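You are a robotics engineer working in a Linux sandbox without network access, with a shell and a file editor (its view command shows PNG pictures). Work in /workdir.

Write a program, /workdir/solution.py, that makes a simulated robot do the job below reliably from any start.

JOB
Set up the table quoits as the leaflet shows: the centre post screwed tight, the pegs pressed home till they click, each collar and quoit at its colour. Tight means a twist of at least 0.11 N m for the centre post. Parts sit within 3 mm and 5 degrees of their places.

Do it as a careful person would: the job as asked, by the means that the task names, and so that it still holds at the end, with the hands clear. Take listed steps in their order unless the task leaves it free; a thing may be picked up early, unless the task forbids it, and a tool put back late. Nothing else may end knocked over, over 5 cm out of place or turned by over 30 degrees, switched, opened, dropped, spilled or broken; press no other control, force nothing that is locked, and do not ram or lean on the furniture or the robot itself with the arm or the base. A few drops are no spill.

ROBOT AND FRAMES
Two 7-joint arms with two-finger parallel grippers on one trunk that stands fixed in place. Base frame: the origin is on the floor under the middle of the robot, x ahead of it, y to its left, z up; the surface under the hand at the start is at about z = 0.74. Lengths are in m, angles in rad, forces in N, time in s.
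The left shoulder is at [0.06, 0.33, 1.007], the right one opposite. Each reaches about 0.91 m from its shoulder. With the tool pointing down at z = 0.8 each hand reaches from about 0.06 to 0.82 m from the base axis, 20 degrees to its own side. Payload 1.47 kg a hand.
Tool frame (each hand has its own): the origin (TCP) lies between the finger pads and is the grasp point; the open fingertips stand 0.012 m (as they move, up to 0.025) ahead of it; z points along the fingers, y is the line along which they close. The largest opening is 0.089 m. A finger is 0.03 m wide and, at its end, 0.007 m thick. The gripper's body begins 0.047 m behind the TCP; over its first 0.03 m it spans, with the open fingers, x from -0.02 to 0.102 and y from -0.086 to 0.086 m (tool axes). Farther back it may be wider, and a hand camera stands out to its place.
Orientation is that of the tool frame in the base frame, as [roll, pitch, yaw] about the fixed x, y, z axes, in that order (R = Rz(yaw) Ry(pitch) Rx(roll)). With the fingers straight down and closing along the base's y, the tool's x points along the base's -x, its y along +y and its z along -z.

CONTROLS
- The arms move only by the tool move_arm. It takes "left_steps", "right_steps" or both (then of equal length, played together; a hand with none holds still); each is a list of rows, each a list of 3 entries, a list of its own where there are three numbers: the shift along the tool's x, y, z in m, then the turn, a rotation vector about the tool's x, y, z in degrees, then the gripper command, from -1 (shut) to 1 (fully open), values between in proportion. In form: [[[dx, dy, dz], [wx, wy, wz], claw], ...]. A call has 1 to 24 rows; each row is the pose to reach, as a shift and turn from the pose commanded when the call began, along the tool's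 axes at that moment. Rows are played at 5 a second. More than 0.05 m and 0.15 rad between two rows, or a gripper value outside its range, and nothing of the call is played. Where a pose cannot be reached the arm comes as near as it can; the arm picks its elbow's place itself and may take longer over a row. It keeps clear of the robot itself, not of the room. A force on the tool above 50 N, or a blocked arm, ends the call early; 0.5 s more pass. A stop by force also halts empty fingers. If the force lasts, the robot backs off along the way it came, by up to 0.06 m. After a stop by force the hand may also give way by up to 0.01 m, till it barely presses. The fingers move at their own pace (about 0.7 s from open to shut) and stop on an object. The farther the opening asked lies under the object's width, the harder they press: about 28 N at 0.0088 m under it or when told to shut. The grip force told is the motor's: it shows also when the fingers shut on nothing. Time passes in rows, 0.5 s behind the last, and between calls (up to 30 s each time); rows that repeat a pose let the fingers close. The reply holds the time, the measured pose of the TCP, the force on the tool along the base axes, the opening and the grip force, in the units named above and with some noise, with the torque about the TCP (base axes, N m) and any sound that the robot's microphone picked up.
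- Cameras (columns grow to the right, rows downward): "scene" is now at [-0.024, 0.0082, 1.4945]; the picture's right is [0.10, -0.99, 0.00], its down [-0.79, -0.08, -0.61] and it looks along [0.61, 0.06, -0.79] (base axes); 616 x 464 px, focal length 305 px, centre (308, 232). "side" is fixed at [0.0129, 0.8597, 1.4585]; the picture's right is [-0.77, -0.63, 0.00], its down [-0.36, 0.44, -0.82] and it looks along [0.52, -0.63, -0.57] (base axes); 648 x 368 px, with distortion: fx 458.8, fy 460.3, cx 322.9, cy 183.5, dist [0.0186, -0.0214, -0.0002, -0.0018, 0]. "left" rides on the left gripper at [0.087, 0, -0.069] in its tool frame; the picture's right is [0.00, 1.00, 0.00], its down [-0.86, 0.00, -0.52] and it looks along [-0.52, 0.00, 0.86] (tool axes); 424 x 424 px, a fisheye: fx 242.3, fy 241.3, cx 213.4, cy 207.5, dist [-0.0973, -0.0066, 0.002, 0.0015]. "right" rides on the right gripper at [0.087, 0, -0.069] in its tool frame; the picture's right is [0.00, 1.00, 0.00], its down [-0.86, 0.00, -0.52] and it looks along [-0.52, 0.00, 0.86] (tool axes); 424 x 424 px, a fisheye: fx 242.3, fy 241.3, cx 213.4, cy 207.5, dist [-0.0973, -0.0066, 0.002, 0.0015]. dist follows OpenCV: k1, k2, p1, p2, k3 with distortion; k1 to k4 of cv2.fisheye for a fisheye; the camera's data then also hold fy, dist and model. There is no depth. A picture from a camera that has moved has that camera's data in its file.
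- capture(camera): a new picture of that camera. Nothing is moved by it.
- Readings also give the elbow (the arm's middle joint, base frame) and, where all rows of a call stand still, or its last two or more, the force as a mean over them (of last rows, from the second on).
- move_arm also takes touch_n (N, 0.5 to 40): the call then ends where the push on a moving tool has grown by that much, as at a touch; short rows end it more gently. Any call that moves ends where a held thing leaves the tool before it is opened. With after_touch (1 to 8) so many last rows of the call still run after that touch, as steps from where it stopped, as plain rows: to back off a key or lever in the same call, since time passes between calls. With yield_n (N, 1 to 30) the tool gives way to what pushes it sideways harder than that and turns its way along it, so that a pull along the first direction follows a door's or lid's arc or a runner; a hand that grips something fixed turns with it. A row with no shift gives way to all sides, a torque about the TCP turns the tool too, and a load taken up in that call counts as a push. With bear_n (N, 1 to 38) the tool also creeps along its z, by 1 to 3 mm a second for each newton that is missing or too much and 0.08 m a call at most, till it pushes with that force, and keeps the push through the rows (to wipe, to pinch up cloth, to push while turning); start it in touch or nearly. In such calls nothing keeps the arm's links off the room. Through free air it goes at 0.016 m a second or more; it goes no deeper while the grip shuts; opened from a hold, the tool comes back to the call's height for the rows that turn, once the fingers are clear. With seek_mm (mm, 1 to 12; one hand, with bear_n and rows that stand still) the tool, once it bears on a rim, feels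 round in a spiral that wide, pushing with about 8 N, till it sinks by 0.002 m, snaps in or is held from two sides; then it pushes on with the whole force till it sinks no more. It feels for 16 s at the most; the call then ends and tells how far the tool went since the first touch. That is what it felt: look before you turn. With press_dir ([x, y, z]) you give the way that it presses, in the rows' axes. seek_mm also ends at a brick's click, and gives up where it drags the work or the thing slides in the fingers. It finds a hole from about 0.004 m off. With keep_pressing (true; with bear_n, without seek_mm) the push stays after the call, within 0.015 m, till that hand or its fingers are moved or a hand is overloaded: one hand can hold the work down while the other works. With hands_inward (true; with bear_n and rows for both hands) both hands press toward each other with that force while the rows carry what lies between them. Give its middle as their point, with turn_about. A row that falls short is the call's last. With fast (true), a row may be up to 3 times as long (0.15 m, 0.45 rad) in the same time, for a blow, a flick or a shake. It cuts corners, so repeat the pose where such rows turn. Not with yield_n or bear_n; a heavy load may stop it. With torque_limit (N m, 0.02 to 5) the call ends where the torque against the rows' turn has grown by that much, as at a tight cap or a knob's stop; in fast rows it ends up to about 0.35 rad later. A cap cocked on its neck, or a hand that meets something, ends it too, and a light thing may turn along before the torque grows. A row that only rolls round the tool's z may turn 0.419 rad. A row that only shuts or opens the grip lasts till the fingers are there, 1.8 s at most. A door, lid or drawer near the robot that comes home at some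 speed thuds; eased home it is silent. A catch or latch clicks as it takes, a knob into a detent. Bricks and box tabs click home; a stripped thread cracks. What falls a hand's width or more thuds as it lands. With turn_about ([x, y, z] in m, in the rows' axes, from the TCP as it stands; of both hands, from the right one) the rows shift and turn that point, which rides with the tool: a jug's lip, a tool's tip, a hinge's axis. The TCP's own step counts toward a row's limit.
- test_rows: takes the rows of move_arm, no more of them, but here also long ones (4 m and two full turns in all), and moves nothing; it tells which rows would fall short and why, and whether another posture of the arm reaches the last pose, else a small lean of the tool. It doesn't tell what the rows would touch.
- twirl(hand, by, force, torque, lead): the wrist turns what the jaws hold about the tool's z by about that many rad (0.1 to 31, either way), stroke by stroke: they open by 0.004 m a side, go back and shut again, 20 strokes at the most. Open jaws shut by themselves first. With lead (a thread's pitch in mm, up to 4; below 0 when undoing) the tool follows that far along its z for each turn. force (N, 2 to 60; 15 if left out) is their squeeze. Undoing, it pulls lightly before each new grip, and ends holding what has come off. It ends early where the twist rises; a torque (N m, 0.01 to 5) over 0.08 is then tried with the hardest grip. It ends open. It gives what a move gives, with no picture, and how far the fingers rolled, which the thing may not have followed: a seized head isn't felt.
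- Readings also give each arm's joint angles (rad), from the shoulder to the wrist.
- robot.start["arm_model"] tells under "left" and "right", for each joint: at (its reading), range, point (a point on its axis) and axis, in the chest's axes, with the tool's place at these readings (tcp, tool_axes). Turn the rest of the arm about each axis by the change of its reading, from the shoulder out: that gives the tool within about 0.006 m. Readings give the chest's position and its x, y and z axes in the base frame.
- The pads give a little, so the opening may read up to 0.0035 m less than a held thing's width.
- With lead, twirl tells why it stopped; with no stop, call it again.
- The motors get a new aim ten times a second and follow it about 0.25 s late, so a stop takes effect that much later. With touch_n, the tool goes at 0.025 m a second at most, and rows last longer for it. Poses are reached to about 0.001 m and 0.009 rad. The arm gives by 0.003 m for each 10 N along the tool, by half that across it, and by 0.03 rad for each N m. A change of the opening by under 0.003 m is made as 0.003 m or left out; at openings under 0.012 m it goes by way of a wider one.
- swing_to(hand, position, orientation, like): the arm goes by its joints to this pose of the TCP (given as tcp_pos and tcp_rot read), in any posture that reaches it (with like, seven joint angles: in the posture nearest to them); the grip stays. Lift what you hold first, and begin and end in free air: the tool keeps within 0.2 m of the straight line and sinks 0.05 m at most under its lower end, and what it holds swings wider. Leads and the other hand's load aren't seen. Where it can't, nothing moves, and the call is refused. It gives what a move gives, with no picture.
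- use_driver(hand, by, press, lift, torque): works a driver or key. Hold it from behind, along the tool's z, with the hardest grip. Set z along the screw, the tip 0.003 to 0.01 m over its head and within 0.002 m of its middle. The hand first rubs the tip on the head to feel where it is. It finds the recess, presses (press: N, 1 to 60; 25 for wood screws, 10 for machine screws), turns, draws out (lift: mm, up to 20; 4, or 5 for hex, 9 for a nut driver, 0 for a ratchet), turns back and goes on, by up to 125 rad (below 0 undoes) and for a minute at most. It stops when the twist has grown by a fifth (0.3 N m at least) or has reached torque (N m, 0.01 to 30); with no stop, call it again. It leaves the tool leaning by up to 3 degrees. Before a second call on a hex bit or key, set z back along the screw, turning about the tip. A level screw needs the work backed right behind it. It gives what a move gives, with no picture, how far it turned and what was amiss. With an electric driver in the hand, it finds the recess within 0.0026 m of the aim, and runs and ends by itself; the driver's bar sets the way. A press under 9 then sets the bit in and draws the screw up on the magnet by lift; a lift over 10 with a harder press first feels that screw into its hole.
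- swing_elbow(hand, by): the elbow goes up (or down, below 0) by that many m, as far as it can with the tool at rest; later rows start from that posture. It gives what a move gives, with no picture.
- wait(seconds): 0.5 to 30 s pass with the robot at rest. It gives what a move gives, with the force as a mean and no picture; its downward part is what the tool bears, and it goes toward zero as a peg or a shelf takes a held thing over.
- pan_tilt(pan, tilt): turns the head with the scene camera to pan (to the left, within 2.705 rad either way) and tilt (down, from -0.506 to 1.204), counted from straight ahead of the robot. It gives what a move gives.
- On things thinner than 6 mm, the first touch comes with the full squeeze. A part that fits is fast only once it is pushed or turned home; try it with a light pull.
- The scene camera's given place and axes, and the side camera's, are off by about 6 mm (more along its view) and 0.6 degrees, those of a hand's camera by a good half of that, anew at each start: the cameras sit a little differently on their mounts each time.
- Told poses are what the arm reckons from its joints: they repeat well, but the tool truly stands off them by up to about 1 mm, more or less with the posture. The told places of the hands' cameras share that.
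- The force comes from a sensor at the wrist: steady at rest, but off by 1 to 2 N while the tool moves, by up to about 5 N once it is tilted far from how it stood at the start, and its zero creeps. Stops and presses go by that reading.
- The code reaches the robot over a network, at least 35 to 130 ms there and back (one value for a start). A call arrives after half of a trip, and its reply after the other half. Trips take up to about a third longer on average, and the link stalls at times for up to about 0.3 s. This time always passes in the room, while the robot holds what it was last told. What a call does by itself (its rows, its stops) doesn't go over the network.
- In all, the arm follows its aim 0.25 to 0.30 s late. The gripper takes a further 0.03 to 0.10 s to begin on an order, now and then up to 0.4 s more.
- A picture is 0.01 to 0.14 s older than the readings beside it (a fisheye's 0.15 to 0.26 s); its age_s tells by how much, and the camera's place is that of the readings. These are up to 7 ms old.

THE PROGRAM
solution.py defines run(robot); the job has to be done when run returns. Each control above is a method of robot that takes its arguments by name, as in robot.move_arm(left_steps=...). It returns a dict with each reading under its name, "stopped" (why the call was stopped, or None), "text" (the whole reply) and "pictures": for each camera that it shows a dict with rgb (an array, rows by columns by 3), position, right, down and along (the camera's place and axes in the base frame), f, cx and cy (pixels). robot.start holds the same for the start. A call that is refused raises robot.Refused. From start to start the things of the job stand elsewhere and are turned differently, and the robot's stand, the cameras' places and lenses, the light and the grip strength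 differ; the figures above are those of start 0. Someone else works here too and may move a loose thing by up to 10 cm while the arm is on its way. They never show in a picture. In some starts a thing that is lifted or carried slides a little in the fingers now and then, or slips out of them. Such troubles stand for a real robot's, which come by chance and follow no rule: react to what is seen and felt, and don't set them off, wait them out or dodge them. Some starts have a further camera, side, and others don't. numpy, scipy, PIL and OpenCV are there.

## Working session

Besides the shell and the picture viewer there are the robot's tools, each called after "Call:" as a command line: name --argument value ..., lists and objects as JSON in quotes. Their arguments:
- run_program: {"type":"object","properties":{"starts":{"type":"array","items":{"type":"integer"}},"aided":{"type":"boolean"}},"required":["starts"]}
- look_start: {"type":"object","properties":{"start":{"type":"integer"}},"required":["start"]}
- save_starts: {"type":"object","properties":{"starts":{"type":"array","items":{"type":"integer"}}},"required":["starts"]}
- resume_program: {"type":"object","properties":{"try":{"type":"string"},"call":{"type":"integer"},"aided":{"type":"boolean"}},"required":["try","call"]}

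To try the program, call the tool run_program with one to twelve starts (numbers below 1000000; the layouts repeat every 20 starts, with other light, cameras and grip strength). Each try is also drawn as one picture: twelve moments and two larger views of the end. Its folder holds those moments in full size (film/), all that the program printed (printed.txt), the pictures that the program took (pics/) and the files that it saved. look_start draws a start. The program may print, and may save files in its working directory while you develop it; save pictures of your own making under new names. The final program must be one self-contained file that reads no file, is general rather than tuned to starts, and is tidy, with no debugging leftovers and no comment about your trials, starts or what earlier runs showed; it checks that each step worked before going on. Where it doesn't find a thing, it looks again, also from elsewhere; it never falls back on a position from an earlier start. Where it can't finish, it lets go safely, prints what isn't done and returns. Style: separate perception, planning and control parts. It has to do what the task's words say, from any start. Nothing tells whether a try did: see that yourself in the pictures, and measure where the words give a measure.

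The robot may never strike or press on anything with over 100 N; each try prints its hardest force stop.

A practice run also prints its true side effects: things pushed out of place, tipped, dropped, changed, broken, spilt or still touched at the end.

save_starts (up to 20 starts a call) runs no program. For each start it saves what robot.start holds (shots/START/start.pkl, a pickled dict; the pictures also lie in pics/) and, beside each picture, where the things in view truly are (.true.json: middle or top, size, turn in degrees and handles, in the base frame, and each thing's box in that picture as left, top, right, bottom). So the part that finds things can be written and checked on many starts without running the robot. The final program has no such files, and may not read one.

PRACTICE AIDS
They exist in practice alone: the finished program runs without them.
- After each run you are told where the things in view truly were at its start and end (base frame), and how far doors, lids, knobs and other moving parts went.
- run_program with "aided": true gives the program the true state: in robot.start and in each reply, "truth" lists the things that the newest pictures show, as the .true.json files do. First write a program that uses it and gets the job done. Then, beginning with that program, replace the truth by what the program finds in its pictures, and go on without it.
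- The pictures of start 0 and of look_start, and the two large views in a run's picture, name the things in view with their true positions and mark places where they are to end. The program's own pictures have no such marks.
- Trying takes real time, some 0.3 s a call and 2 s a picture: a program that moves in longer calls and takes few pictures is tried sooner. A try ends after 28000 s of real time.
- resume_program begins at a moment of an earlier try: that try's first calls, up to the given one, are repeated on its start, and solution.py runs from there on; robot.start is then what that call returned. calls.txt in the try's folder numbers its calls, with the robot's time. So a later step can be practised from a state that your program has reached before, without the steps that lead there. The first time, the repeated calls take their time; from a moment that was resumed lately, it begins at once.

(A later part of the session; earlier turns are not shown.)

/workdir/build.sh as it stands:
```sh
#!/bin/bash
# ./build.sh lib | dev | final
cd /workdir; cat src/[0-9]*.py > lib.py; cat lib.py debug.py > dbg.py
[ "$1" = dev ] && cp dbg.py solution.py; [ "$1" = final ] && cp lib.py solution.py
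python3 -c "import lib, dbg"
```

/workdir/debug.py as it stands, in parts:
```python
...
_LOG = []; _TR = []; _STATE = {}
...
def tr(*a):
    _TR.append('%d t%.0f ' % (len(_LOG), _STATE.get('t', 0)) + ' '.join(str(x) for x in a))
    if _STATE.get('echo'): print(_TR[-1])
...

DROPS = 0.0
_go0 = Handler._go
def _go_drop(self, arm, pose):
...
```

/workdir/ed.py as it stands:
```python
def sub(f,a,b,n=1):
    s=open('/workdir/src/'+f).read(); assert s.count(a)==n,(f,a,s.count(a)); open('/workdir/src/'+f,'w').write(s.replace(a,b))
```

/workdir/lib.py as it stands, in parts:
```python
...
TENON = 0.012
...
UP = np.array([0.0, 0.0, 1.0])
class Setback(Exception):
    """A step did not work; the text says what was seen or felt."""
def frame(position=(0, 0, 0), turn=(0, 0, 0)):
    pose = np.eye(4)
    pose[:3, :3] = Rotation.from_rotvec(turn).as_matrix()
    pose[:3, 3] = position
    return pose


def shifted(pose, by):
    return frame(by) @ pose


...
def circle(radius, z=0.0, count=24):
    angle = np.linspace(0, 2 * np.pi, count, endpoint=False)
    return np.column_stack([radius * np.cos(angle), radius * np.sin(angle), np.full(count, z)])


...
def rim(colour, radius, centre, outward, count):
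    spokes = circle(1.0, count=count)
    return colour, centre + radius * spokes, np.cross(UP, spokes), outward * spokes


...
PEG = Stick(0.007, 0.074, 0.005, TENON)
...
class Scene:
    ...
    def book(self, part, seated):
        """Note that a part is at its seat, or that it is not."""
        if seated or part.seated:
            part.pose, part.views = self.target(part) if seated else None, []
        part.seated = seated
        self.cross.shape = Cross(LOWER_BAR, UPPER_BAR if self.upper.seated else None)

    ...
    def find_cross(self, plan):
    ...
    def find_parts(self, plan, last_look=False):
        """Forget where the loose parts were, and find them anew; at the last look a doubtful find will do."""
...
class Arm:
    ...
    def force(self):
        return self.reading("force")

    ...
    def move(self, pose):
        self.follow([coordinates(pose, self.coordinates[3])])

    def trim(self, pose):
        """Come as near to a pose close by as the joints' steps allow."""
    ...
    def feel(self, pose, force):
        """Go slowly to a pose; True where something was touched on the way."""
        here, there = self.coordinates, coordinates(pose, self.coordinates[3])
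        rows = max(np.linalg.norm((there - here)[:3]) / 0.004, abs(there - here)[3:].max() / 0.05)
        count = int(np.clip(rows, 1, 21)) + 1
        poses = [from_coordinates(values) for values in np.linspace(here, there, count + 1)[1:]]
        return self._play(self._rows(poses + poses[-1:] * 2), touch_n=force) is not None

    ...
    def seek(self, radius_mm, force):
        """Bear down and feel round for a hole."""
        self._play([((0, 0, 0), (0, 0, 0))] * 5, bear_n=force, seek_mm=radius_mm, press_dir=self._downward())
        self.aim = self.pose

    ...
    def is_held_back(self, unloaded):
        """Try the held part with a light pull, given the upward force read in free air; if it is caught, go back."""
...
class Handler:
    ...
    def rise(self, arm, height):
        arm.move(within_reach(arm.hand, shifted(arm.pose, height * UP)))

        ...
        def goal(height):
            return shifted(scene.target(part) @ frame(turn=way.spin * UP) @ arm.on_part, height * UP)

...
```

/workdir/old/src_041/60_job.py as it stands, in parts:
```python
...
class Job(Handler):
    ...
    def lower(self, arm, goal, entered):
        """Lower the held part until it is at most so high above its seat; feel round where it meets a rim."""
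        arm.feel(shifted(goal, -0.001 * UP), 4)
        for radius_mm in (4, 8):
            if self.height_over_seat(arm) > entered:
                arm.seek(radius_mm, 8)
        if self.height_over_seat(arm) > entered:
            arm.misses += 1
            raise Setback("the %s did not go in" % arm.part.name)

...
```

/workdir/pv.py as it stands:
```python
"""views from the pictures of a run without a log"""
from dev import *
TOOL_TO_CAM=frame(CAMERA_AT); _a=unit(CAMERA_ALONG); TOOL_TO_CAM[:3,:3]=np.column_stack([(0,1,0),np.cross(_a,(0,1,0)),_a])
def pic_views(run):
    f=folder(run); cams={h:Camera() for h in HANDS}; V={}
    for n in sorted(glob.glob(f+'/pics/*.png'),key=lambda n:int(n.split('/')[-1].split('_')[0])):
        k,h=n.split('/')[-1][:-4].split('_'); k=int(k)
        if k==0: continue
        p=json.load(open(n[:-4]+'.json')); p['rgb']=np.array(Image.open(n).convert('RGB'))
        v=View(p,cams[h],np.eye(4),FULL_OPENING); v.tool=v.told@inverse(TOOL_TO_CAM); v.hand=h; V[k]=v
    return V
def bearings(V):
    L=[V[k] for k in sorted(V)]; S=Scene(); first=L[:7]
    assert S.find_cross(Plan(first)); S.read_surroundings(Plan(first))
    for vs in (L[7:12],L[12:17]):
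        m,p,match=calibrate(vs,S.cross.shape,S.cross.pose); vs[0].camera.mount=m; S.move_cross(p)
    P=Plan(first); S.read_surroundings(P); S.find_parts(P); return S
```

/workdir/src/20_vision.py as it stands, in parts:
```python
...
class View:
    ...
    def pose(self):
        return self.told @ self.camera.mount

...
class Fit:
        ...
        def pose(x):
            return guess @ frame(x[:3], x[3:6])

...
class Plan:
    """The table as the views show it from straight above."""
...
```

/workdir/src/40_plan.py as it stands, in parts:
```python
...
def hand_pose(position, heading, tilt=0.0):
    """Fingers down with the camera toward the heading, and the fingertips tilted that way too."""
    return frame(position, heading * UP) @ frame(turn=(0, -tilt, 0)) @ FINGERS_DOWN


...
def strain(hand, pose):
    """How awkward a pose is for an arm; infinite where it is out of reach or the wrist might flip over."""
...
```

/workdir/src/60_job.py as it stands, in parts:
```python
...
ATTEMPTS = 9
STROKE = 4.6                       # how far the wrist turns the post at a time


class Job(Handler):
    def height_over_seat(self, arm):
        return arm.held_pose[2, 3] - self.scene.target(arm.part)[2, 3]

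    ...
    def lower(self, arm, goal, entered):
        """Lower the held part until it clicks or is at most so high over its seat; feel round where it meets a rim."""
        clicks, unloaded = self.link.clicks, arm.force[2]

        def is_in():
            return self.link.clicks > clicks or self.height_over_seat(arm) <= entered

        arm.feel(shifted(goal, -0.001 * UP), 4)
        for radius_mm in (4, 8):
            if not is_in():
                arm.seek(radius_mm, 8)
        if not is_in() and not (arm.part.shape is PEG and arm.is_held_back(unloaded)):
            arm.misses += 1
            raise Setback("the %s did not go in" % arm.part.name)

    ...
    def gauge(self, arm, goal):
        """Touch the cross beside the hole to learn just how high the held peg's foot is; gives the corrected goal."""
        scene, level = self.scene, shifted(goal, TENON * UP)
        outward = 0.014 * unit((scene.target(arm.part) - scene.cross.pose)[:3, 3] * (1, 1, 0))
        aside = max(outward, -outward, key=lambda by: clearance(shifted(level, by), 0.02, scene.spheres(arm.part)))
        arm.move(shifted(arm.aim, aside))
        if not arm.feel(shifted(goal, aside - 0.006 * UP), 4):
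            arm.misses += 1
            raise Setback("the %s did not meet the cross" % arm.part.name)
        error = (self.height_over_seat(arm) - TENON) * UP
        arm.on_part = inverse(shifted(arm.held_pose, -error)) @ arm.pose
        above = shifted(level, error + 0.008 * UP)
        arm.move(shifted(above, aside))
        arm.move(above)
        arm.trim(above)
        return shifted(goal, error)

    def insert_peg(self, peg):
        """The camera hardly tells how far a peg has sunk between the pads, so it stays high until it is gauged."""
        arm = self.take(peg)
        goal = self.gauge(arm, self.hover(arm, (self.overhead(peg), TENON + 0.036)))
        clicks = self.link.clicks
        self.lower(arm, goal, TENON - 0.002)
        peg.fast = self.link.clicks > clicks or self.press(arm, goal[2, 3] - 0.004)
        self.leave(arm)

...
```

View /workdir/runs/053_start155/film.png

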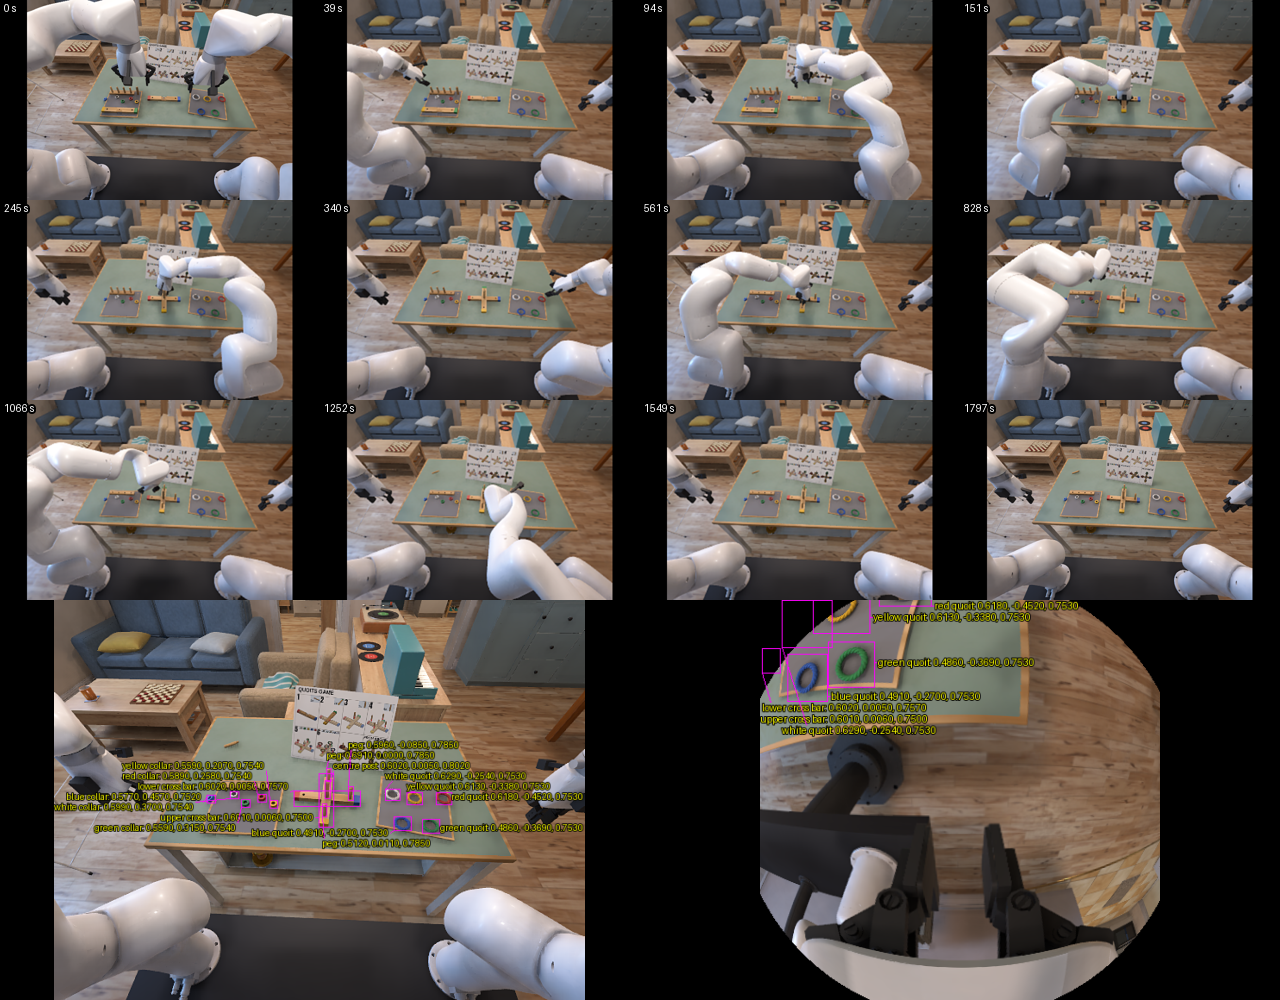

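```bash
cd /workdir; python3 - <<'EOF'
import glob
for f in sorted(glob.glob('runs/0[345][123]_start1*')+glob.glob('runs/036_start1*')+glob.glob('runs/040_start1*')):
    if f[5:8] not in ('036','040','041','052','053'): continue
    try: L=[l.split() for l in open(f+'/calls.txt')]
    except Exception: continue
    seqs=[];cur=[];t=0
    for l in L:
        if len(l)<4: continue
        if l[3]=='capture': seqs.append(cur);cur=[]
        else: cur.append(float(l[1])-t)
        t=float(l[1])
    out=[]
    for s in seqs:
        if 6<=len(s)<32 and sum(1.05<d<1.26 for d in s)>=2 and s[-1]<2.5:
            out.append('S%.0f'%max(s) if max(s)>3.3 else '-')
    print(f[5:],' '.join(out))
EOF
python3 - <<'EOF'
import sys; sys.path.insert(0,'/workdir')
from pv import *
V=pic_views('053_155'); S=bearings(V)
ks=sorted(V); print(len(ks))
for p in S.parts[:5]: S.book(p,True); p.fast=True
for end in (100,112,124,136,148):
    vs=[V[k] for k in ks[end-17:end]]
    P=Plan(vs); S.find_cross(P); S.find_parts(P,True); p=S.parts[5]
    print(end, None if p.pose is None else (np.round(p.pose[:3,3],3), np.round(p.pose[:3,2],2), round(p.trust,2)))
EOF
sed -n 36,58p src/40_plan.py; sed -n 267,314p src/40_plan.py; sed -n 268,286p src/20_vision.py
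```

```text
036_start107 - - - -
036_start108 S17 - - -
036_start109 - - S18 -
036_start112 - - S5 -
036_start113 - - - -
036_start114 - S17 - -
036_start115 - - - -
040_start126 - S17 - S17
040_start128 - - - - - - -
040_start130 - - - - -
040_start131 - - - - S21
041_start136 - S18 - S6
041_start137 - S7 - -
041_start138 - - - - S21
041_start139 - S10
041_start140 - S18 - -
041_start141 - - - - S6 -
041_start142 - - - - S21
041_start143 - - - - -
041_start144 S18 - - - - -
041_start145 -
052_start146 - - - -
052_start147 - - -
052_start148 S6 - - -
052_start149 - - S17 S6 -
052_start150 S18 - - - -
052_start151 - - - -
053_start152 - - - -
053_start153 - - - -
053_start154 - - - -
053_start155 S17 - -
053_start156 S18 - - S17 S17 -
053_start157 S18 - - - -
200


def posture(hand, pose):
    """How an arm reaches a pose with its elbow up: the wrist's distance, and the twist and bend of the wrist.

    The bend is below zero where the hand points outward and higher than the forearm does.
    """
    axis = pose[:3, 2]
    flange = pose[:3, 3] - HAND_LENGTH * axis - SHOULDER[hand]
    outward = unit(flange - axis * (flange @ axis))
    wrist = flange - WRIST_OFFSET * outward
    stretch = np.linalg.norm(wrist)
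    dip = angle_of((stretch ** 2 + FOREARM ** 2 - UPPER_ARM ** 2) / (2 * stretch * FOREARM)) + FOREARM_CRANK
    forearm = Rotation.from_rotvec(dip * unit(np.cross(UP, wrist))).apply(wrist / stretch)
    upward = axis[2] >= forearm[2] and axis @ unit(wrist * (1, 1, 0)) >= 0.5
    bend = angle_of(forearm @ axis)
    return stretch, angle_of(outward @ pose[:3, 0]), -bend if upward else bend


def strain(hand, pose):
    """How awkward a pose is for an arm; infinite where it is out of reach or the wrist might flip over."""
    stretch, twist, bend = posture(hand, pose)
    if stretch > LONGEST_STRETCH or twist > 2.6 or bend < 0.35 or pose[0, 3] < 0.25:
def dragging(scene, part):
    """How fingertips on a flat part, or in a quoit, draw it into the open: (hand, pose, shift); None if they cannot."""
    own, others = part.spheres, neighbours(scene, part, part.pose)

    def gap(shift):
        apart = np.linalg.norm(own[:, None, :2] + shift[:2] - others[:, :2], axis=2)
        return (apart - own[:, 3:] - others[:, 3]).min(initial=0.03)

    def is_open(shift):
        cells = Plan.index(own[:, :3] + shift)
        level = scene.floor(own[:, :3] + shift).max() <= scene.floor(own).max()
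        return level and (scene.bare | scene.trays)[cells].mean() > 0.5 and gap(shift) > gap(0 * shift) + 0.005 \
            and all(gap(share * shift) > min(gap(0 * shift), 0.003) - 0.001 for share in (0.15, 0.3, 0.5, 0.75))

    hooked = isinstance(part.shape, Quoit)
    middle = part.pose[:3, 3] + (0.003 - part.shape.height / 2 if hooked else part.shape.height / 2) * UP
    shifts = [shift for length in (0.03, 0.045) for shift in circle(length, count=16) if is_open(shift)]
    for shift in sorted(shifts, key=gap, reverse=True)[:6]:
        found = fingertip_pose(scene, part, middle + (0 if hooked else 0.005) * unit(shift), shift)
        if found:
            return (*found, shift)
    return None


def resting_places(scene, part):
    """Poses on the bare table, near the robot's middle, where a part can be put down and taken again."""
    fallen, long = is_on_side(part.pose), isinstance(part.shape, Bar)
    if long:
        footprint = grid(np.arange(-0.14, 0.141, 0.01), (-0.03, 0, 0.03), [0])
    else:
        footprint = np.vstack([circle(radius, count=12) for radius in (0.015, 0.03, 0.045)])
    height = TABLE + (part.shape.width if fallen else part.shape.height) / 2
    spheres = scene.spheres(part)
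    places = []
    for x, y, yaw in itertools.product(np.arange(0.4, 0.8, 0.02), np.arange(-0.3, 0.7, 0.02),
                                       np.radians([-90, -45, 0, 45, 90]) if long or fallen else [0.0]):
        pose = frame((x, y, height), yaw * UP)
        points = apply(pose, footprint)
        if scene.is_bare(points):
            near = around(spheres, pose[:3, 3], 0.25)
            gap = np.linalg.norm(points[::3, None, :2] - near[:, :2], axis=2).min(initial=0.04)
            if gap > 0.012:
                places.append((np.hypot(x - 0.5, y - scene.cross.pose[1, 3] / 2) - 3 * gap, pose))
    kept = []
    for _, pose in sorted(places, key=lambda entry: entry[0]):
        if all(distance(pose, other) > 0.05 or abs(yaw_of(pose) - yaw_of(other)) > 0.1 for other in kept):
            kept.append(pose)
    return [pose @ ON_SIDE if fallen else pose for pose in kept[:40]]
class Plan:
    """The table as the views show it from straight above."""
    cell = 0.0025
    corner = np.array([0.30, -0.80])
    size = (280, 680)

    def __init__(self, views):
        self.views = views
        self.cells = np.stack(np.indices(self.size), axis=-1) * self.cell + self.corner
        self.lookups = {}
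        self.bare = self.score("table", TABLE) > 0.5
        top = self.filled(np.vstack(self.patches(self.bare, 0.03, bridge=0.02) or [self.cells.reshape(-1, 2)]))
        grey = (self.score("grey", TRAY) > 0.5) & top
        # The leaflet stands up, so in the table's plane it seems to reach far back.
        self.leaflet = next((patch for patch in self.patches(grey, 0.012) if patch[:, 0].max() > 0.95), None)
        self.field = top if self.leaflet is None else top & ~self.filled(self.leaflet, 0.003)
        self.trays = self.patches(grey & self.field, 0.02, bridge=0.06)
        self.field &= np.any([np.linalg.norm(self.cells - at[:2], axis=-1) < 0.88 for at in SHOULDER.values()], axis=0)
Traceback (most recent call last):
  File "<stdin>", line 8, in <module>
  File "/workdir/dbg.py", line 2215, in g
    if after: after(r, *a, **k)
              ~~~~~^^^^^^^^^^^^
TypeError: <lambda>() takes 3 positional arguments but 4 were given
```

```bash
cd /workdir && cat > /tmp/far.py <<'EOF'
import sys,pickle; sys.path.insert(0,'/workdir')
from pv import *
V=pic_views('053_155'); S=bearings(V)
ks=sorted(V); print(len(ks))
for p in S.parts[:5]: S.book(p,True); p.fast=True
for end in (100,117,134,200):
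    vs=[V[k] for k in ks[end-17:end]]
    P=Plan(vs); S.find_cross(P); S.find_parts(P,last_look=True); p=S.parts[5]
    print(end, None if p.pose is None else (np.round(p.pose[:3,3],3), np.round(p.pose[:3,2],2), round(p.trust,2)))
print('leaflet',S.leaflet[:,:3].min(0),S.leaflet[:,:3].max(0))
for tilt in (0,20,27,34,42,50,58,66,74):
    for name,hd in (('cam near',0),('cam far',np.pi)):
        ok=[]
        for r in np.arange(.5,1.0,.005):
            T=hand_pose((0.06+r,0.33,0.747),hd,np.radians(tilt)*(1 if hd==0 else -1))@frame((0,0,-0.018))
            if np.isfinite(strain('left',T)): ok.append(r)
        print(tilt,name,ok and (round(min(ok),3),round(max(ok),3)),end=' | ')
    print()
EOF
python3 /tmp/far.py; sed -n 18,36p src/40_plan.py
```

```text
200
100 (array([0.923, 0.472, 0.747]), array([-0.59,  0.81, -0.  ]), np.float64(0.75))
117 (array([0.923, 0.473, 0.747]), array([-0.6,  0.8, -0. ]), np.float64(0.76))
134 (array([0.923, 0.472, 0.747]), array([-0.6,  0.8,  0. ]), np.float64(0.73))
200 (array([0.923, 0.472, 0.747]), array([-0.59,  0.81,  0.  ]), np.float64(0.76))
leaflet [ 0.7777 -0.2578  0.74  ] [0.9479 0.2097 1.02  ]
0 cam near (np.float64(0.5), np.float64(0.715)) | 0 cam far [] | 
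20 cam near (np.float64(0.685), np.float64(0.8)) | 20 cam far [] | 
27 cam near (np.float64(0.77), np.float64(0.825)) | 27 cam far [] | 
34 cam near (np.float64(0.83), np.float64(0.845)) | 34 cam far [] | 
42 cam near [] | 42 cam far [] | 
50 cam near [] | 50 cam far [] | 
58 cam near [] | 58 cam far [] | 
66 cam near [] | 66 cam far [] | 
74 cam near [] | 74 cam far [] | 
def hand_pose(position, heading, tilt=0.0):
    """Fingers down with the camera toward the heading, and the fingertips tilted that way too."""
    return frame(position, heading * UP) @ frame(turn=(0, -tilt, 0)) @ FINGERS_DOWN


def bearing(hand, position):
    offset = position - SHOULDER[hand]
    return np.arctan2(offset[1], offset[0])


def coordinates(pose, near):
    """A hand's pose as position, heading (the one next to near) and tilt vector."""
    tilt = turn_between(-UP, pose[:3, 2])
    return np.r_[pose[:3, 3], near + wrap(yaw_of(frame(turn=-tilt) @ pose) - near), tilt[:2]]


def from_coordinates(values):
    return frame(values[:3], (*values[4:], 0)) @ hand_pose((0, 0, 0), values[3])
```

```bash
cd /workdir && python3 - <<'EOF'
from ed import sub
f='60_job.py'
sub(f,'''        """Lower the held part until it clicks or is at most so high over its seat; feel round where it meets a rim."""
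        clicks, unloaded = self.link.clicks, arm.force[2]

        def is_in():
            return self.link.clicks > clicks or self.height_over_seat(arm) <= entered

        arm.feel(shifted(goal, -0.001 * UP), 4)
        for radius_mm in (4, 8):
            if not is_in():
                arm.seek(radius_mm, 8)
        if not is_in() and not (arm.part.shape is PEG and arm.is_held_back(unloaded)):
            arm.misses += 1
''','''        """Lower the held part until it is at most so high above its seat; feel round where it meets a rim."""
        arm.feel(shifted(goal, -0.001 * UP), 4)
        for radius_mm in (4, 8):
            if self.height_over_seat(arm) > entered:
                arm.seek(radius_mm, 8)
        if self.height_over_seat(arm) > entered:
            arm.misses += 1
''')
sub(f,'''        above = shifted(level, error + 0.008 * UP)
        arm.move(shifted(above, aside))
        arm.move(above)
        arm.trim(above)
        return shifted(goal, error)
''','''        self.rise(arm, 0.005)
        return shifted(goal, error)

    def find_hole(self, arm, goal):
        """Dab the held peg on the cross until it sinks in; rubbing would drag the cross and swing the peg."""
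        clicks, unloaded = self.link.clicks, arm.force[2]
        for offset in DABS:
            above = shifted(goal, offset + (TENON + 0.005) * UP)
            arm.move(above)
            arm.trim(above)
            arm.feel(shifted(goal, offset - 0.001 * UP), 4)
            if self.link.clicks > clicks or self.height_over_seat(arm) < TENON - 0.002:
                return
        if not arm.is_held_back(unloaded):
            arm.misses += 1
            raise Setback("the %s did not go in" % arm.part.name)
''')
sub(f,'''        self.lower(arm, goal, TENON - 0.002)
''','''        self.find_hole(arm, goal)
''')
sub(f,'''STROKE = 4.6                       # how far the wrist turns the post at a time
''','''STROKE = 4.6                       # how far the wrist turns the post at a time
# Where the foot of a peg is tried round its seat, the nearest places first.
DABS = np.vstack([circle(0.0018 * ring, count=max(6 * ring, 1)) for ring in range(4)])
''')
s=open('debug.py').read()
s=s.replace("DROPS = 0.0\n","""AIM_ERR = 0.0
_fh0 = Job.find_hole
def _fh(self, arm, goal):
    rng = np.random.default_rng(int(abs(arm.pose[0, 3] * arm.pose[1, 3]) * 1e7))
    a = rng.uniform(0, 6.28); e = AIM_ERR * rng.uniform(0.3, 1) * np.array([np.cos(a), np.sin(a), 0])
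    n = len(_LOG); _fh0(self, arm, shifted(goal, e))
    at = arm.pose[:3, 3] - goal[:3, 3]
    tr('  HOLE', arm.part.name, 'injected', np.round(e[:2] * 1000, 1), 'dabs', sum('touch_n' in k for _, k, _r in _LOG[n:]), 'found at (tool)', np.round((arm.pose[:3, :3].T @ (at * (1, 1, 0)))[:2] * 1000, 1), 'over %.1f' % (at[2] * 1000), 'true', np.round(_STATE.get('in' + arm.hand, []), 1))
Job.find_hole = _fh
PEGS_ONLY = False
_tr0 = Job.thread_ring
def _ring_stop(self, ring):
    if PEGS_ONLY: raise RuntimeError('probe over')
    _tr0(self, ring)
Job.thread_ring = _ring_stop
DROPS = 0.0
""")
open('debug.py','w').write(s)
EOF
sed -i 's/^AIM_ERR = .*/AIM_ERR = 0.004/; s/^PEGS_ONLY = .*/PEGS_ONLY = True/' debug.py; ./build.sh dev && awk 'length>120{print FILENAME": "FNR}' src/*.py; sed -n '/def gauge/,/def press_home/p' src/60_job.py
```

```text
    def gauge(self, arm, goal):
        """Touch the cross beside the hole to learn just how high the held peg's foot is; gives the corrected goal."""
        scene, level = self.scene, shifted(goal, TENON * UP)
        outward = 0.014 * unit((scene.target(arm.part) - scene.cross.pose)[:3, 3] * (1, 1, 0))
        aside = max(outward, -outward, key=lambda by: clearance(shifted(level, by), 0.02, scene.spheres(arm.part)))
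        arm.move(shifted(arm.aim, aside))
        if not arm.feel(shifted(goal, aside - 0.006 * UP), 4):
            arm.misses += 1
            raise Setback("the %s did not meet the cross" % arm.part.name)
        error = (self.height_over_seat(arm) - TENON) * UP
        arm.on_part = inverse(shifted(arm.held_pose, -error)) @ arm.pose
        self.rise(arm, 0.005)
        return shifted(goal, error)

    def find_hole(self, arm, goal):
        """Dab the held peg on the cross until it sinks in; rubbing would drag the cross and swing the peg."""
        clicks, unloaded = self.link.clicks, arm.force[2]
        for offset in DABS:
            above = shifted(goal, offset + (TENON + 0.005) * UP)
            arm.move(above)
            arm.trim(above)
            arm.feel(shifted(goal, offset - 0.001 * UP), 4)
            if self.link.clicks > clicks or self.height_over_seat(arm) < TENON - 0.002:
                return
        if not arm.is_held_back(unloaded):
            arm.misses += 1
            raise Setback("the %s did not go in" % arm.part.name)

    def insert_peg(self, peg):
        """The camera hardly tells how far a peg has sunk between the pads, so it stays high until it is gauged."""
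        arm = self.take(peg)
        goal = self.gauge(arm, self.hover(arm, (self.overhead(peg), TENON + 0.036)))
        clicks = self.link.clicks
        self.find_hole(arm, goal)
        peg.fast = self.link.clicks > clicks or self.press(arm, goal[2, 3] - 0.004)
        self.leave(arm)

    def press_home(self, peg):
```

Call:
run_program --starts '[149,156,150,157]' --aided true

```text
start 149: the program ran to its end; ended at 555 s after 326 calls; force stops 0; side effects: none; picture: runs/055_start149/film.png
truly, at the start (base frame, m): lower cross bar middle [0.605, 0.05, 0.757], turned -90.0 degrees; upper cross bar middle [0.58, 0.581, 0.75], turned -2.0 degrees; red collar middle [0.602, 0.336, 0.754], turned 93.0 degrees; red quoit middle [0.633, -0.412, 0.751], turned 126.0 degrees; blue collar middle [0.501, 0.459, 0.754], turned -144.0 degrees; blue quoit middle [0.492, -0.166, 0.753], turned -179.0 degrees; yellow collar middle [0.574, 0.23, 0.754], turned 46.0 degrees; yellow quoit middle [0.611, -0.303, 0.753], turned 124.0 degrees; green collar middle [0.521, 0.358, 0.754], turned -153.0 degrees; green quoit middle [0.489, -0.256, 0.753], turned 17.0 degrees; white collar middle [0.585, 0.404, 0.754], turned -17.0 degrees; white quoit middle [0.622, -0.157, 0.753], turned -77.0 degrees; centre post middle [0.646, 0.253, 0.79], turned -87.0 degrees; peg middle [0.634, 0.457, 0.788], turned -87.0 degrees; peg middle [0.637, 0.408, 0.788], turned -87.0 degrees; peg middle [0.64, 0.358, 0.788], turned -87.0 degrees
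truly, at the end (base frame, m): lower cross bar middle [0.6, 0.052, 0.757], turned -90.0 degrees; upper cross bar middle [0.6, 0.052, 0.75], turned 0.0 degrees; red collar middle [0.602, 0.336, 0.754], turned 93.0 degrees; red quoit middle [0.633, -0.412, 0.751], turned 126.0 degrees; blue collar middle [0.501, 0.459, 0.754], turned -145.0 degrees; blue quoit middle [0.492, -0.166, 0.753], turned -179.0 degrees; yellow collar middle [0.574, 0.23, 0.754], turned 46.0 degrees; yellow quoit middle [0.611, -0.303, 0.753], turned 124.0 degrees; green collar middle [0.52, 0.358, 0.754], turned -153.0 degrees; green quoit middle [0.489, -0.256, 0.753], turned 17.0 degrees; white collar middle [0.585, 0.404, 0.754], turned -17.0 degrees; white quoit middle [0.622, -0.157, 0.753], turned -77.0 degrees; centre post middle [0.6, 0.052, 0.802], turned -124.0 degrees; peg middle [0.6, 0.142, 0.785], turned -118.0 degrees; peg middle [0.51, 0.051, 0.785], turned -166.0 degrees; peg middle [0.69, 0.052, 0.785], turned -166.0 degrees
Stopped: probe over.
Not done: put on the blue collar; put on the green collar; put on the yellow collar; put on the red collar; put on the white collar; put on the blue quoit; put on the green quoit; put on the yellow quoit; put on the red quoit; put on the white quoit.
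calls 326 t 555.4 cpu 27

start 156: the program ran to its end; ended at 603 s after 364 calls; force stops 0; side effects: none; picture: runs/055_start156/film.png
truly, at the start (base frame, m): lower cross bar middle [0.605, 0.05, 0.757], turned -90.0 degrees; upper cross bar middle [0.463, 0.395, 0.758], turned -96.0 degrees; red collar middle [0.629, 0.301, 0.754], turned -116.0 degrees; red quoit middle [0.55, -0.478, 0.745], turned 177.0 degrees; blue collar middle [0.594, 0.478, 0.754], turned -76.0 degrees; blue quoit middle [0.434, -0.188, 0.753], turned 110.0 degrees; yellow collar middle [0.645, 0.239, 0.754], turned -167.0 degrees; yellow quoit middle [0.586, -0.296, 0.753], turned -97.0 degrees; green collar middle [0.613, 0.358, 0.754], turned 170.0 degrees; green quoit middle [0.453, -0.337, 0.753], turned 39.0 degrees; white collar middle [0.54, 0.384, 0.754], turned 45.0 degrees; white quoit middle [0.612, -0.199, 0.753], turned -58.0 degrees; centre post middle [0.683, 0.26, 0.79], turned -86.0 degrees; peg middle [0.668, 0.464, 0.788], turned -86.0 degrees; peg middle [0.672, 0.415, 0.788], turned -86.0 degrees; peg middle [0.675, 0.365, 0.788], turned -86.0 degrees
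truly, at the end (base frame, m): lower cross bar middle [0.601, 0.055, 0.757], turned -91.0 degrees; upper cross bar middle [0.6, 0.055, 0.75], turned -1.0 degrees; red collar middle [0.629, 0.302, 0.754], turned -115.0 degrees; red quoit middle [0.55, -0.478, 0.745], turned 177.0 degrees; blue collar middle [0.594, 0.478, 0.754], turned -76.0 degrees; blue quoit middle [0.434, -0.188, 0.753], turned 110.0 degrees; yellow collar middle [0.645, 0.239, 0.754], turned -167.0 degrees; yellow quoit middle [0.586, -0.296, 0.753], turned -97.0 degrees; green collar middle [0.613, 0.358, 0.754], turned 170.0 degrees; green quoit middle [0.453, -0.337, 0.753], turned 39.0 degrees; white collar middle [0.54, 0.384, 0.754], turned 45.0 degrees; white quoit middle [0.612, -0.199, 0.753], turned -58.0 degrees; centre post middle [0.601, 0.055, 0.802], turned -125.0 degrees; peg middle [0.603, 0.145, 0.785], turned -117.0 degrees; peg middle [0.511, 0.056, 0.785], turned -76.0 degrees; peg middle [0.69, 0.053, 0.785], turned -166.0 degrees
Stopped: probe over.
Not done: put on the blue collar; put on the green collar; put on the yellow collar; put on the red collar; put on the white collar; put on the blue quoit; put on the green quoit; put on the yellow quoit; put on the red quoit; put on the white quoit.
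calls 364 t 602.6 cpu 27

start 150: the program ran to its end; ended at 696 s after 374 calls; force stops 0; side effects: none; picture: runs/055_start150/film.png
truly, at the start (base frame, m): lower cross bar middle [0.705, 0.1, 0.757], turned -90.0 degrees; upper cross bar middle [0.824, 0.433, 0.75], turned -90.0 degrees; red collar middle [0.655, 0.378, 0.754], turned -83.0 degrees; red quoit middle [0.702, -0.371, 0.753], turned 29.0 degrees; blue collar middle [0.749, 0.638, 0.746], turned -44.0 degrees; blue quoit middle [0.589, -0.142, 0.753], turned -78.0 degrees; yellow collar middle [0.662, 0.325, 0.754], turned -83.0 degrees; yellow quoit middle [0.699, -0.266, 0.753], turned -111.0 degrees; green collar middle [0.648, 0.432, 0.754], turned -83.0 degrees; green quoit middle [0.585, -0.252, 0.753], turned 36.0 degrees; white collar middle [0.597, 0.473, 0.754], turned -106.0 degrees; white quoit middle [0.755, -0.17, 0.753], turned -38.0 degrees; centre post middle [0.746, 0.339, 0.79], turned -83.0 degrees; peg middle [0.72, 0.542, 0.788], turned -83.0 degrees; peg middle [0.726, 0.492, 0.788], turned -83.0 degrees; peg middle [0.732, 0.443, 0.788], turned -83.0 degrees
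truly, at the end (base frame, m): lower cross bar middle [0.704, 0.105, 0.757], turned -92.0 degrees; upper cross bar middle [0.704, 0.105, 0.75], turned -2.0 degrees; red collar middle [0.655, 0.378, 0.754], turned -83.0 degrees; red quoit middle [0.702, -0.371, 0.753], turned 29.0 degrees; blue collar middle [0.749, 0.638, 0.746], turned -44.0 degrees; blue quoit middle [0.589, -0.142, 0.753], turned -78.0 degrees; yellow collar middle [0.661, 0.325, 0.754], turned -83.0 degrees; yellow quoit middle [0.699, -0.266, 0.753], turned -111.0 degrees; green collar middle [0.648, 0.432, 0.754], turned -83.0 degrees; green quoit middle [0.585, -0.252, 0.753], turned 36.0 degrees; white collar middle [0.597, 0.473, 0.754], turned -106.0 degrees; white quoit middle [0.755, -0.17, 0.753], turned -38.0 degrees; centre post middle [0.704, 0.105, 0.802], turned -120.0 degrees; peg middle [0.707, 0.195, 0.785], turned -113.0 degrees; peg middle [0.614, 0.108, 0.785], turned -162.0 degrees; peg middle [0.794, 0.102, 0.785], turned -155.0 degrees
Setback while trying to lay the upper bar: the upper bar left the fingers.
Stopped: probe over.
Not done: put on the blue collar; put on the green collar; put on the yellow collar; put on the red collar; put on the white collar; put on the blue quoit; put on the green quoit; put on the yellow quoit; put on the red quoit; put on the white quoit.
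calls 374 t 696.4 cpu 45

start 157: the program ran to its end; ended at 1809 s after 685 calls; force stops 0; side effects: quoit peg3 on the floor; picture: runs/055_start157/film.png
truly, at the start (base frame, m): lower cross bar middle [0.655, 0.1, 0.757], turned -90.0 degrees; upper cross bar middle [0.511, 0.498, 0.758], turned 74.0 degrees; red collar middle [0.61, 0.361, 0.754], turned -90.0 degrees; red quoit middle [0.575, -0.405, 0.745], turned -49.0 degrees; blue collar middle [0.7, 0.599, 0.746], turned -142.0 degrees; blue quoit middle [0.513, -0.154, 0.753], turned -82.0 degrees; yellow collar middle [0.627, 0.283, 0.754], turned -46.0 degrees; yellow quoit middle [0.614, -0.225, 0.753], turned -82.0 degrees; green collar middle [0.659, 0.405, 0.754], turned 9.0 degrees; green quoit middle [0.473, -0.267, 0.753], turned 13.0 degrees; white collar middle [0.61, 0.469, 0.754], turned -90.0 degrees; white quoit middle [0.634, -0.107, 0.753], turned -139.0 degrees; centre post middle [0.695, 0.31, 0.79], turned -90.0 degrees; peg middle [0.695, 0.515, 0.788], turned -90.0 degrees; peg middle [0.695, 0.465, 0.788], turned -90.0 degrees; peg middle [0.695, 0.415, 0.788], turned -90.0 degrees
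truly, at the end (base frame, m): lower cross bar middle [0.655, 0.102, 0.757], turned -91.0 degrees; upper cross bar middle [0.655, 0.103, 0.75], turned -1.0 degrees; red collar middle [0.61, 0.361, 0.754], turned -90.0 degrees; red quoit middle [0.575, -0.405, 0.745], turned -49.0 degrees; blue collar middle [0.7, 0.599, 0.746], turned -142.0 degrees; blue quoit middle [0.513, -0.154, 0.753], turned -82.0 degrees; yellow collar middle [0.626, 0.281, 0.754], turned -49.0 degrees; yellow quoit middle [0.614, -0.225, 0.753], turned -82.0 degrees; green collar middle [0.659, 0.405, 0.754], turned 9.0 degrees; green quoit middle [0.473, -0.267, 0.753], turned 13.0 degrees; white collar middle [0.61, 0.469, 0.754], turned -90.0 degrees; white quoit middle [0.634, -0.107, 0.753], turned -139.0 degrees; centre post middle [0.655, 0.102, 0.802], turned -120.0 degrees; peg middle [0.564, 0.104, 0.785], turned -129.0 degrees; peg middle [0.745, 0.101, 0.785], turned 159.0 degrees; peg middle [0.654, 0.012, 0.785], turned -166.0 degrees
Setback while trying to put in the peg for blue: the peg for blue left the fingers.
Setback while trying to put in the peg for red: the peg for red is not where it was.
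Setback while trying to put in the peg for red: the peg for red is not in sight.
Setback while trying to put in the peg for red: the peg for red is not where it was.
Setback while trying to put in the peg for red: the peg for red is not in sight.
Setback while trying to put in the peg for red: the peg for red is not in sight.
Setback while trying to put in the peg for red: the fingers shut to 0.0000 m on the peg for red.
Setback while trying to put in the peg for red: the peg for red is not in sight.
Setback while trying to put in the peg for red: the peg for red is not in sight.
Setback while trying to put in the peg for red: the peg for red is not in sight.
Stopped: 9 attempts to put in the peg for red have failed.
Not done: put in the peg for red; press home the peg for red; put on the blue collar; put on the green collar; put on the yellow collar; put on the red collar; put on the white collar; put on the blue quoit; put on the green quoit; put on the yellow quoit; put on the red quoit; put on the white quoit.
calls 685 t 1809.1 cpu 493
```

```bash
cd /workdir && cp old/final_052.py solution.py; for r in runs/055_start*; do echo == $r; grep "HOLE\|SETBACK\|PRESS_HOME\|snap\|stops so far\|SLIDE peg" $r/trace.txt | cut -c1-190 | head -24; done
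```

```text
== runs/055_start149
210 t388   HOLE peg for blue injected [-2.4 -2.7] dabs 9 found at (tool) [ 1.7 -0.4] over 5.7 true []
215 t394      . l  [0.6055, -0.0403, 0.8086] F [1.4, -0.6, 9.4] Tz -0.04 w 0.0141 ['heard: snap']
245 t440   HOLE peg for green injected [-2.8  0.5] dabs 2 found at (tool) [-0.4 -0.2] over 8.0 true [ 0.2 -0.4 -0.8 -0.3]
253 t450      . l  [0.6934, 0.0491, 0.8065] F [2.4, -1.2, 14.8] Tz 0.01 w 0.0141 ['heard: snap']
281 t491   HOLE peg for yellow injected [-0.5  1.3] dabs 1 found at (tool) [-1.3 -0.7] over 8.3 true [ 0.8 -0.3 -0.  -0.5]
287 t498      . l  [0.5118, 0.051, 0.8072] F [1.4, -1.2, 13.7] Tz -0.01 w 0.0141 ['heard: snap']
315 t540   HOLE peg for red injected [-2.8  1.1] dabs 2 found at (tool) [-1.1 -0.7] over 6.9 true [ 1.  -0.1  0.5 -0.5]
320 t546      . l  [0.6009, 0.1419, 0.8076] F [1.6, -1.0, 9.7] Tz 0.01 w 0.0141 ['heard: snap']
== runs/055_start150
58 t148 SETBACK the upper bar left the fingers
219 t468   HOLE peg for blue injected [-0.5 -2.9] dabs 1 found at (tool) [0.7 2.1] over 8.5 true []
228 t479      . l  [0.7042, 0.0113, 0.8022] F [3.2, -1.8, 13.4] Tz -0.02 w 0.014 ['heard: snap']
266 t538   HOLE peg for green injected [-1.8 -0.1] dabs 3 found at (tool) [-0.3 -0.7] over 8.6 true [-0.8 -0.1  0.  -0.2]
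275 t550   SLIDE peg for green [ 1.3 -0.2 -3.  -0.6] F [3.2, -1.2, 14.4]
275 t550      . l  [0.7932, 0.1019, 0.8042] F [3.2, -1.2, 14.4] Tz -0.05 w 0.014 ['heard: snap']
303 t592   SLIDE peg for yellow [-1.6 -0.1 -0.1  1.4] F [0.3, 0.3, 0.0]
309 t601   HOLE peg for yellow injected [-1.9 -2.3] dabs 2 found at (tool) [1.1 1.6] over 9.6 true [-1.6 -0.1 -0.1  1.4]
316 t610      . l  [0.6165, 0.1019, 0.808] F [1.4, -0.5, 12.9] Tz -0.01 w 0.014 ['heard: snap']
358 t673   HOLE peg for red injected [ 3.3 -0.1] dabs 4 found at (tool) [ 2.9 -1.7] over 8.3 true [-0.7 -0.4  0.6 -0.4]
366 t684   SLIDE peg for red [-0.5 -0.3 -1.2 -1.2] F [2.8, -1.4, 15.7]
366 t684      . l  [0.7078, 0.1946, 0.8066] F [2.8, -1.4, 15.7] Tz 0.02 w 0.014 ['heard: snap']
== runs/055_start156
191 t354   HOLE peg for blue injected [-0.3  2.1] dabs 6 found at (tool) [-1.3  0.8] over 5.4 true []
196 t360      . l  [0.6034, -0.0351, 0.8069] F [0.4, -0.4, 10.1] Tz -0.02 w 0.014 ['heard: snap']
223 t402   HOLE peg for green injected [-0.1 -3.2] dabs 1 found at (tool) [1.  2.5] over 9.3 true [-0.7 -0.6  0.6 -0.4]
230 t410      . l  [0.6936, 0.0522, 0.8078] F [1.5, -1.0, 11.3] Tz -0.02 w 0.0135 ['heard: snap']
287 t493   SLIDE peg for yellow [ 0.5 -0.3 -1.1  0.9] F [0.0, -0.4, 0.1]
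311 t526   SLIDE peg for yellow [ 0.5 -0.2 -1.1  2.9] F [0.1, -0.3, 0.5]
315 t532   HOLE peg for yellow injected [3.4 1. ] dabs 15 found at (tool) [0.6 0.6] over 6.1 true [ 0.5 -0.2 -1.1  2.9]
320 t537   SLIDE peg for yellow [ 0.6 -0.6 -1.3  1.3] F [0.8, -0.1, 12.4]
321 t539      . l  [0.5121, 0.0568, 0.8063] F [0.1, -0.6, 14.9] Tz 0.0 w 0.014 ['heard: snap']
352 t585   HOLE peg for red injected [-0.8 -3.4] dabs 3 found at (tool) [0.8 1.9] over 7.8 true [-1.1 -0.3  0.8 -0.5]
358 t592      . l  [0.6043, 0.1443, 0.8082] F [2.2, -0.7, 11.9] Tz 0.0 w 0.014 ['heard: snap']
360 t595   SLIDE peg for red [-0.9 -0.5 -1.  -0.1] F [0.0, 0.4, -1.1]
== runs/055_start157
168 t333 SETBACK the peg for blue left the fingers
204 t425   SLIDE peg for blue [-0.4 -0.2  2.  -0.2] F [-0.1, 0.7, 0.0]
206 t429   SLIDE peg for blue [-0.6  0.5 -0.1  0.7] F [-0.4, 0.1, -0.8]
210 t435   HOLE peg for blue injected [-2.5 -0. ] dabs 2 found at (tool) [-0.7  0. ] over 6.7 true [-0.6  0.5 -0.1  0.7]
216 t443      . l  [0.6552, 0.0108, 0.809] F [1.3, -1.0, 10.6] Tz -0.01 w 0.014 ['heard: snap']
256 t503   HOLE peg for green injected [-0.6  2.6] dabs 6 found at (tool) [-1.6  0.6] over 6.2 true [ 0.3 -0.3  0.  -0.5]
262 t511      . l  [0.7434, 0.103, 0.8066] F [2.9, -0.3, 9.9] Tz -0.01 w 0.014 ['heard: snap']
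294 t561   HOLE peg for yellow injected [-2.3  0.7] dabs 1 found at (tool) [-2.2 -0.1] over 5.1 true [-0.3 -0.3  0.6 -0.4]
295 t562   SLIDE peg for yellow [-0.4 -0.3  0.6  1.4] F [1.1, -0.9, 1.5]
298 t566      . l  [0.563, 0.1044, 0.8071] F [1.5, 0.0, 9.0] Tz -0.01 w 0.014 ['heard: snap']
327 t622 SETBACK the peg for red is not where it was
368 t727 SETBACK the peg for red is not in sight
417 t915 SETBACK the peg for red is not where it was
458 t1027 SETBACK the peg for red is not in sight
499 t1168 SETBACK the peg for red is not in sight
559 t1375 SETBACK the fingers shut to 0.0000 m on the peg for red
601 t1488 SETBACK the peg for red is not in sight
642 t1629 SETBACK the peg for red is not in sight
683 t1771 SETBACK the peg for red is not in sight
683 t1771 SETBACK 9 attempts to put in the peg for red have failed
```

```bash
cd /workdir; grep -n "blue left" -B9 runs/055_start157/trace.txt | cut -c1-200; grep -H "held thing left" runs/*/trace.txt | cut -c6-100 | sed 's/trace.txt//' | tail -30; grep -H -A1 "held thing left" runs/*/trace.txt | grep SETBACK | sed 's/.*SETBACK//' | sort | uniq -c
```

```text
130-157 t316   transfer peg for blue ('left', array([ 0.695,  0.365,  0.81 ,  0.873,  0.002, -0.   ]), 0.026, np.float64(0.03)) dt 0.1
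131-159 t320   track peg for blue True [0.6954 0.3649 0.788 ] y0.0 l0.3 m0.90/279 3 | -
132-159 t320   transfer peg for blue ('left', array([0.695, 0.365, 0.81 , 0.873, 0.005, 0.003]), 0.026, np.float64(0.03)) dt 0.1
133-160 t322      . l  [0.694, 0.3646, 0.8837] F [-0.1, 0.2, 0.1] Tz -0.01 w 0.0259 
134-162 t324   track peg for blue True [0.6956 0.3652 0.7885] y0.0 l0.3 m0.92/283 3 | -
135-164 t328      . l {'touch_n': 4} [0.6954, 0.3652, 0.8106] F [-0.1, 0.4, -0.1] Tz -0.01 w 0.0259 
136-165 t329      . l  [0.6954, 0.3652, 0.8106] F [0.0, 0.5, 0.1] Tz 0.0 w 0.014 
137-167 t330   held peg for blue [0. 0. 0.] 0.52 0.52 /18 true [] at [0.7  0.37 0.83 0.87 0.01 0.  ]
138-168 t333      . l  [0.6833, 0.2648, 0.917] F [0.0, 0.6, 0.4] Tz -0.01 w 0.0 ['heard: thud', 'stopped in row 10 (left hand): the held thing left the tool; the commanded pose is now the measured one
139:168 t333 SETBACK the peg for blue left the fingers
012_start0/:48 t106      . l  [0.4598, 0.4484, 0.8796] F [-0.1, 0.0, 0.0] Tz 0.01 w 0.
014_start23/:298 t459      . l  [0.671, 0.3869, 0.9168] F [0.3, 0.3, -0.3] Tz 0.0 w 0.
020_start35/:227 t436      . l  [0.6431, 0.3621, 0.9174] F [0.1, -0.4, -0.1] Tz 0.0 w 
021_start37/:56 t132      . l  [0.5021, 0.4493, 0.8827] F [-0.2, 0.3, 0.1] Tz 0.01 w 0
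022_start46/:382 t754      . l  [0.7336, 0.3179, 0.8866] F [0.6, 1.8, -0.8] Tz 0.0 w 0
024_start56/:54 t132      . l  [0.4657, 0.4376, 0.7934] F [-0.2, 0.1, 0.2] Tz -0.01 w 
024_start56/:411 t766      . l  [0.6122, 0.1807, 0.8828] F [0.2, 0.3, 1.0] Tz -0.02 w 
024_start57/:497 t893      . l  [0.5454, -0.1754, 0.8846] F [-0.2, -0.3, 0.4] Tz 0.02 
026_start61/:281 t514      . l  [0.6809, 0.3541, 0.9182] F [0.2, 0.4, -0.2] Tz 0.01 w 
027_start71/:393 t737      . r  [0.5655, -0.0432, 0.8853] F [-0.1, -0.4, -0.3] Tz 0.01
027_start72/:220 t404      . l  [0.676, 0.2761, 0.9171] F [0.3, 0.0, -0.3] Tz -0.02 w 
027_start76/:427 t756      . r  [0.5596, -0.1646, 0.8833] F [0.4, -0.3, 0.3] Tz 0.01 w
027_start79/:257 t452      . l  [0.6579, 0.2169, 0.9176] F [0.4, 0.5, 0.0] Tz 0.0 w 0.
032_start90/:454 t795      . l  [0.6659, 0.2275, 0.8835] F [0.0, 0.0, -0.3] Tz 0.03 w 
040_start131/:198 t383      . l  [0.7223, 0.3365, 0.9174] F [-0.2, -0.4, 0.0] Tz 0.01 
042_start145/:241 t460      . l  [0.744, 0.0958, 0.8269] F [-0.1, -0.1, -0.1] Tz -0.02
042_start145/:561 t1032      . r  [0.6719, -0.2021, 0.8851] F [-1.1, 1.5, 0.4] Tz -0.0
049_start145/:38 t531      . l  [0.5831, 0.1437, 0.9176] F [-0.1, -0.1, -0.1] Tz -0.02
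055_start157/:168 t333      . l  [0.6833, 0.2648, 0.917] F [0.0, 0.6, 0.4] Tz -0.01 w 
      1  the blue quoit left the fingers
      2  the green quoit left the fingers
      1  the peg for blue left the fingers
      3  the peg for green left the fingers
      2  the peg for red left the fingers
      3  the peg for yellow left the fingers
      1  the peg left the fingers
      1  the red collar left the fingers
      1  the red quoit left the fingers
      3  the upper bar left the fingers
      1  the white collar left the fingers
```

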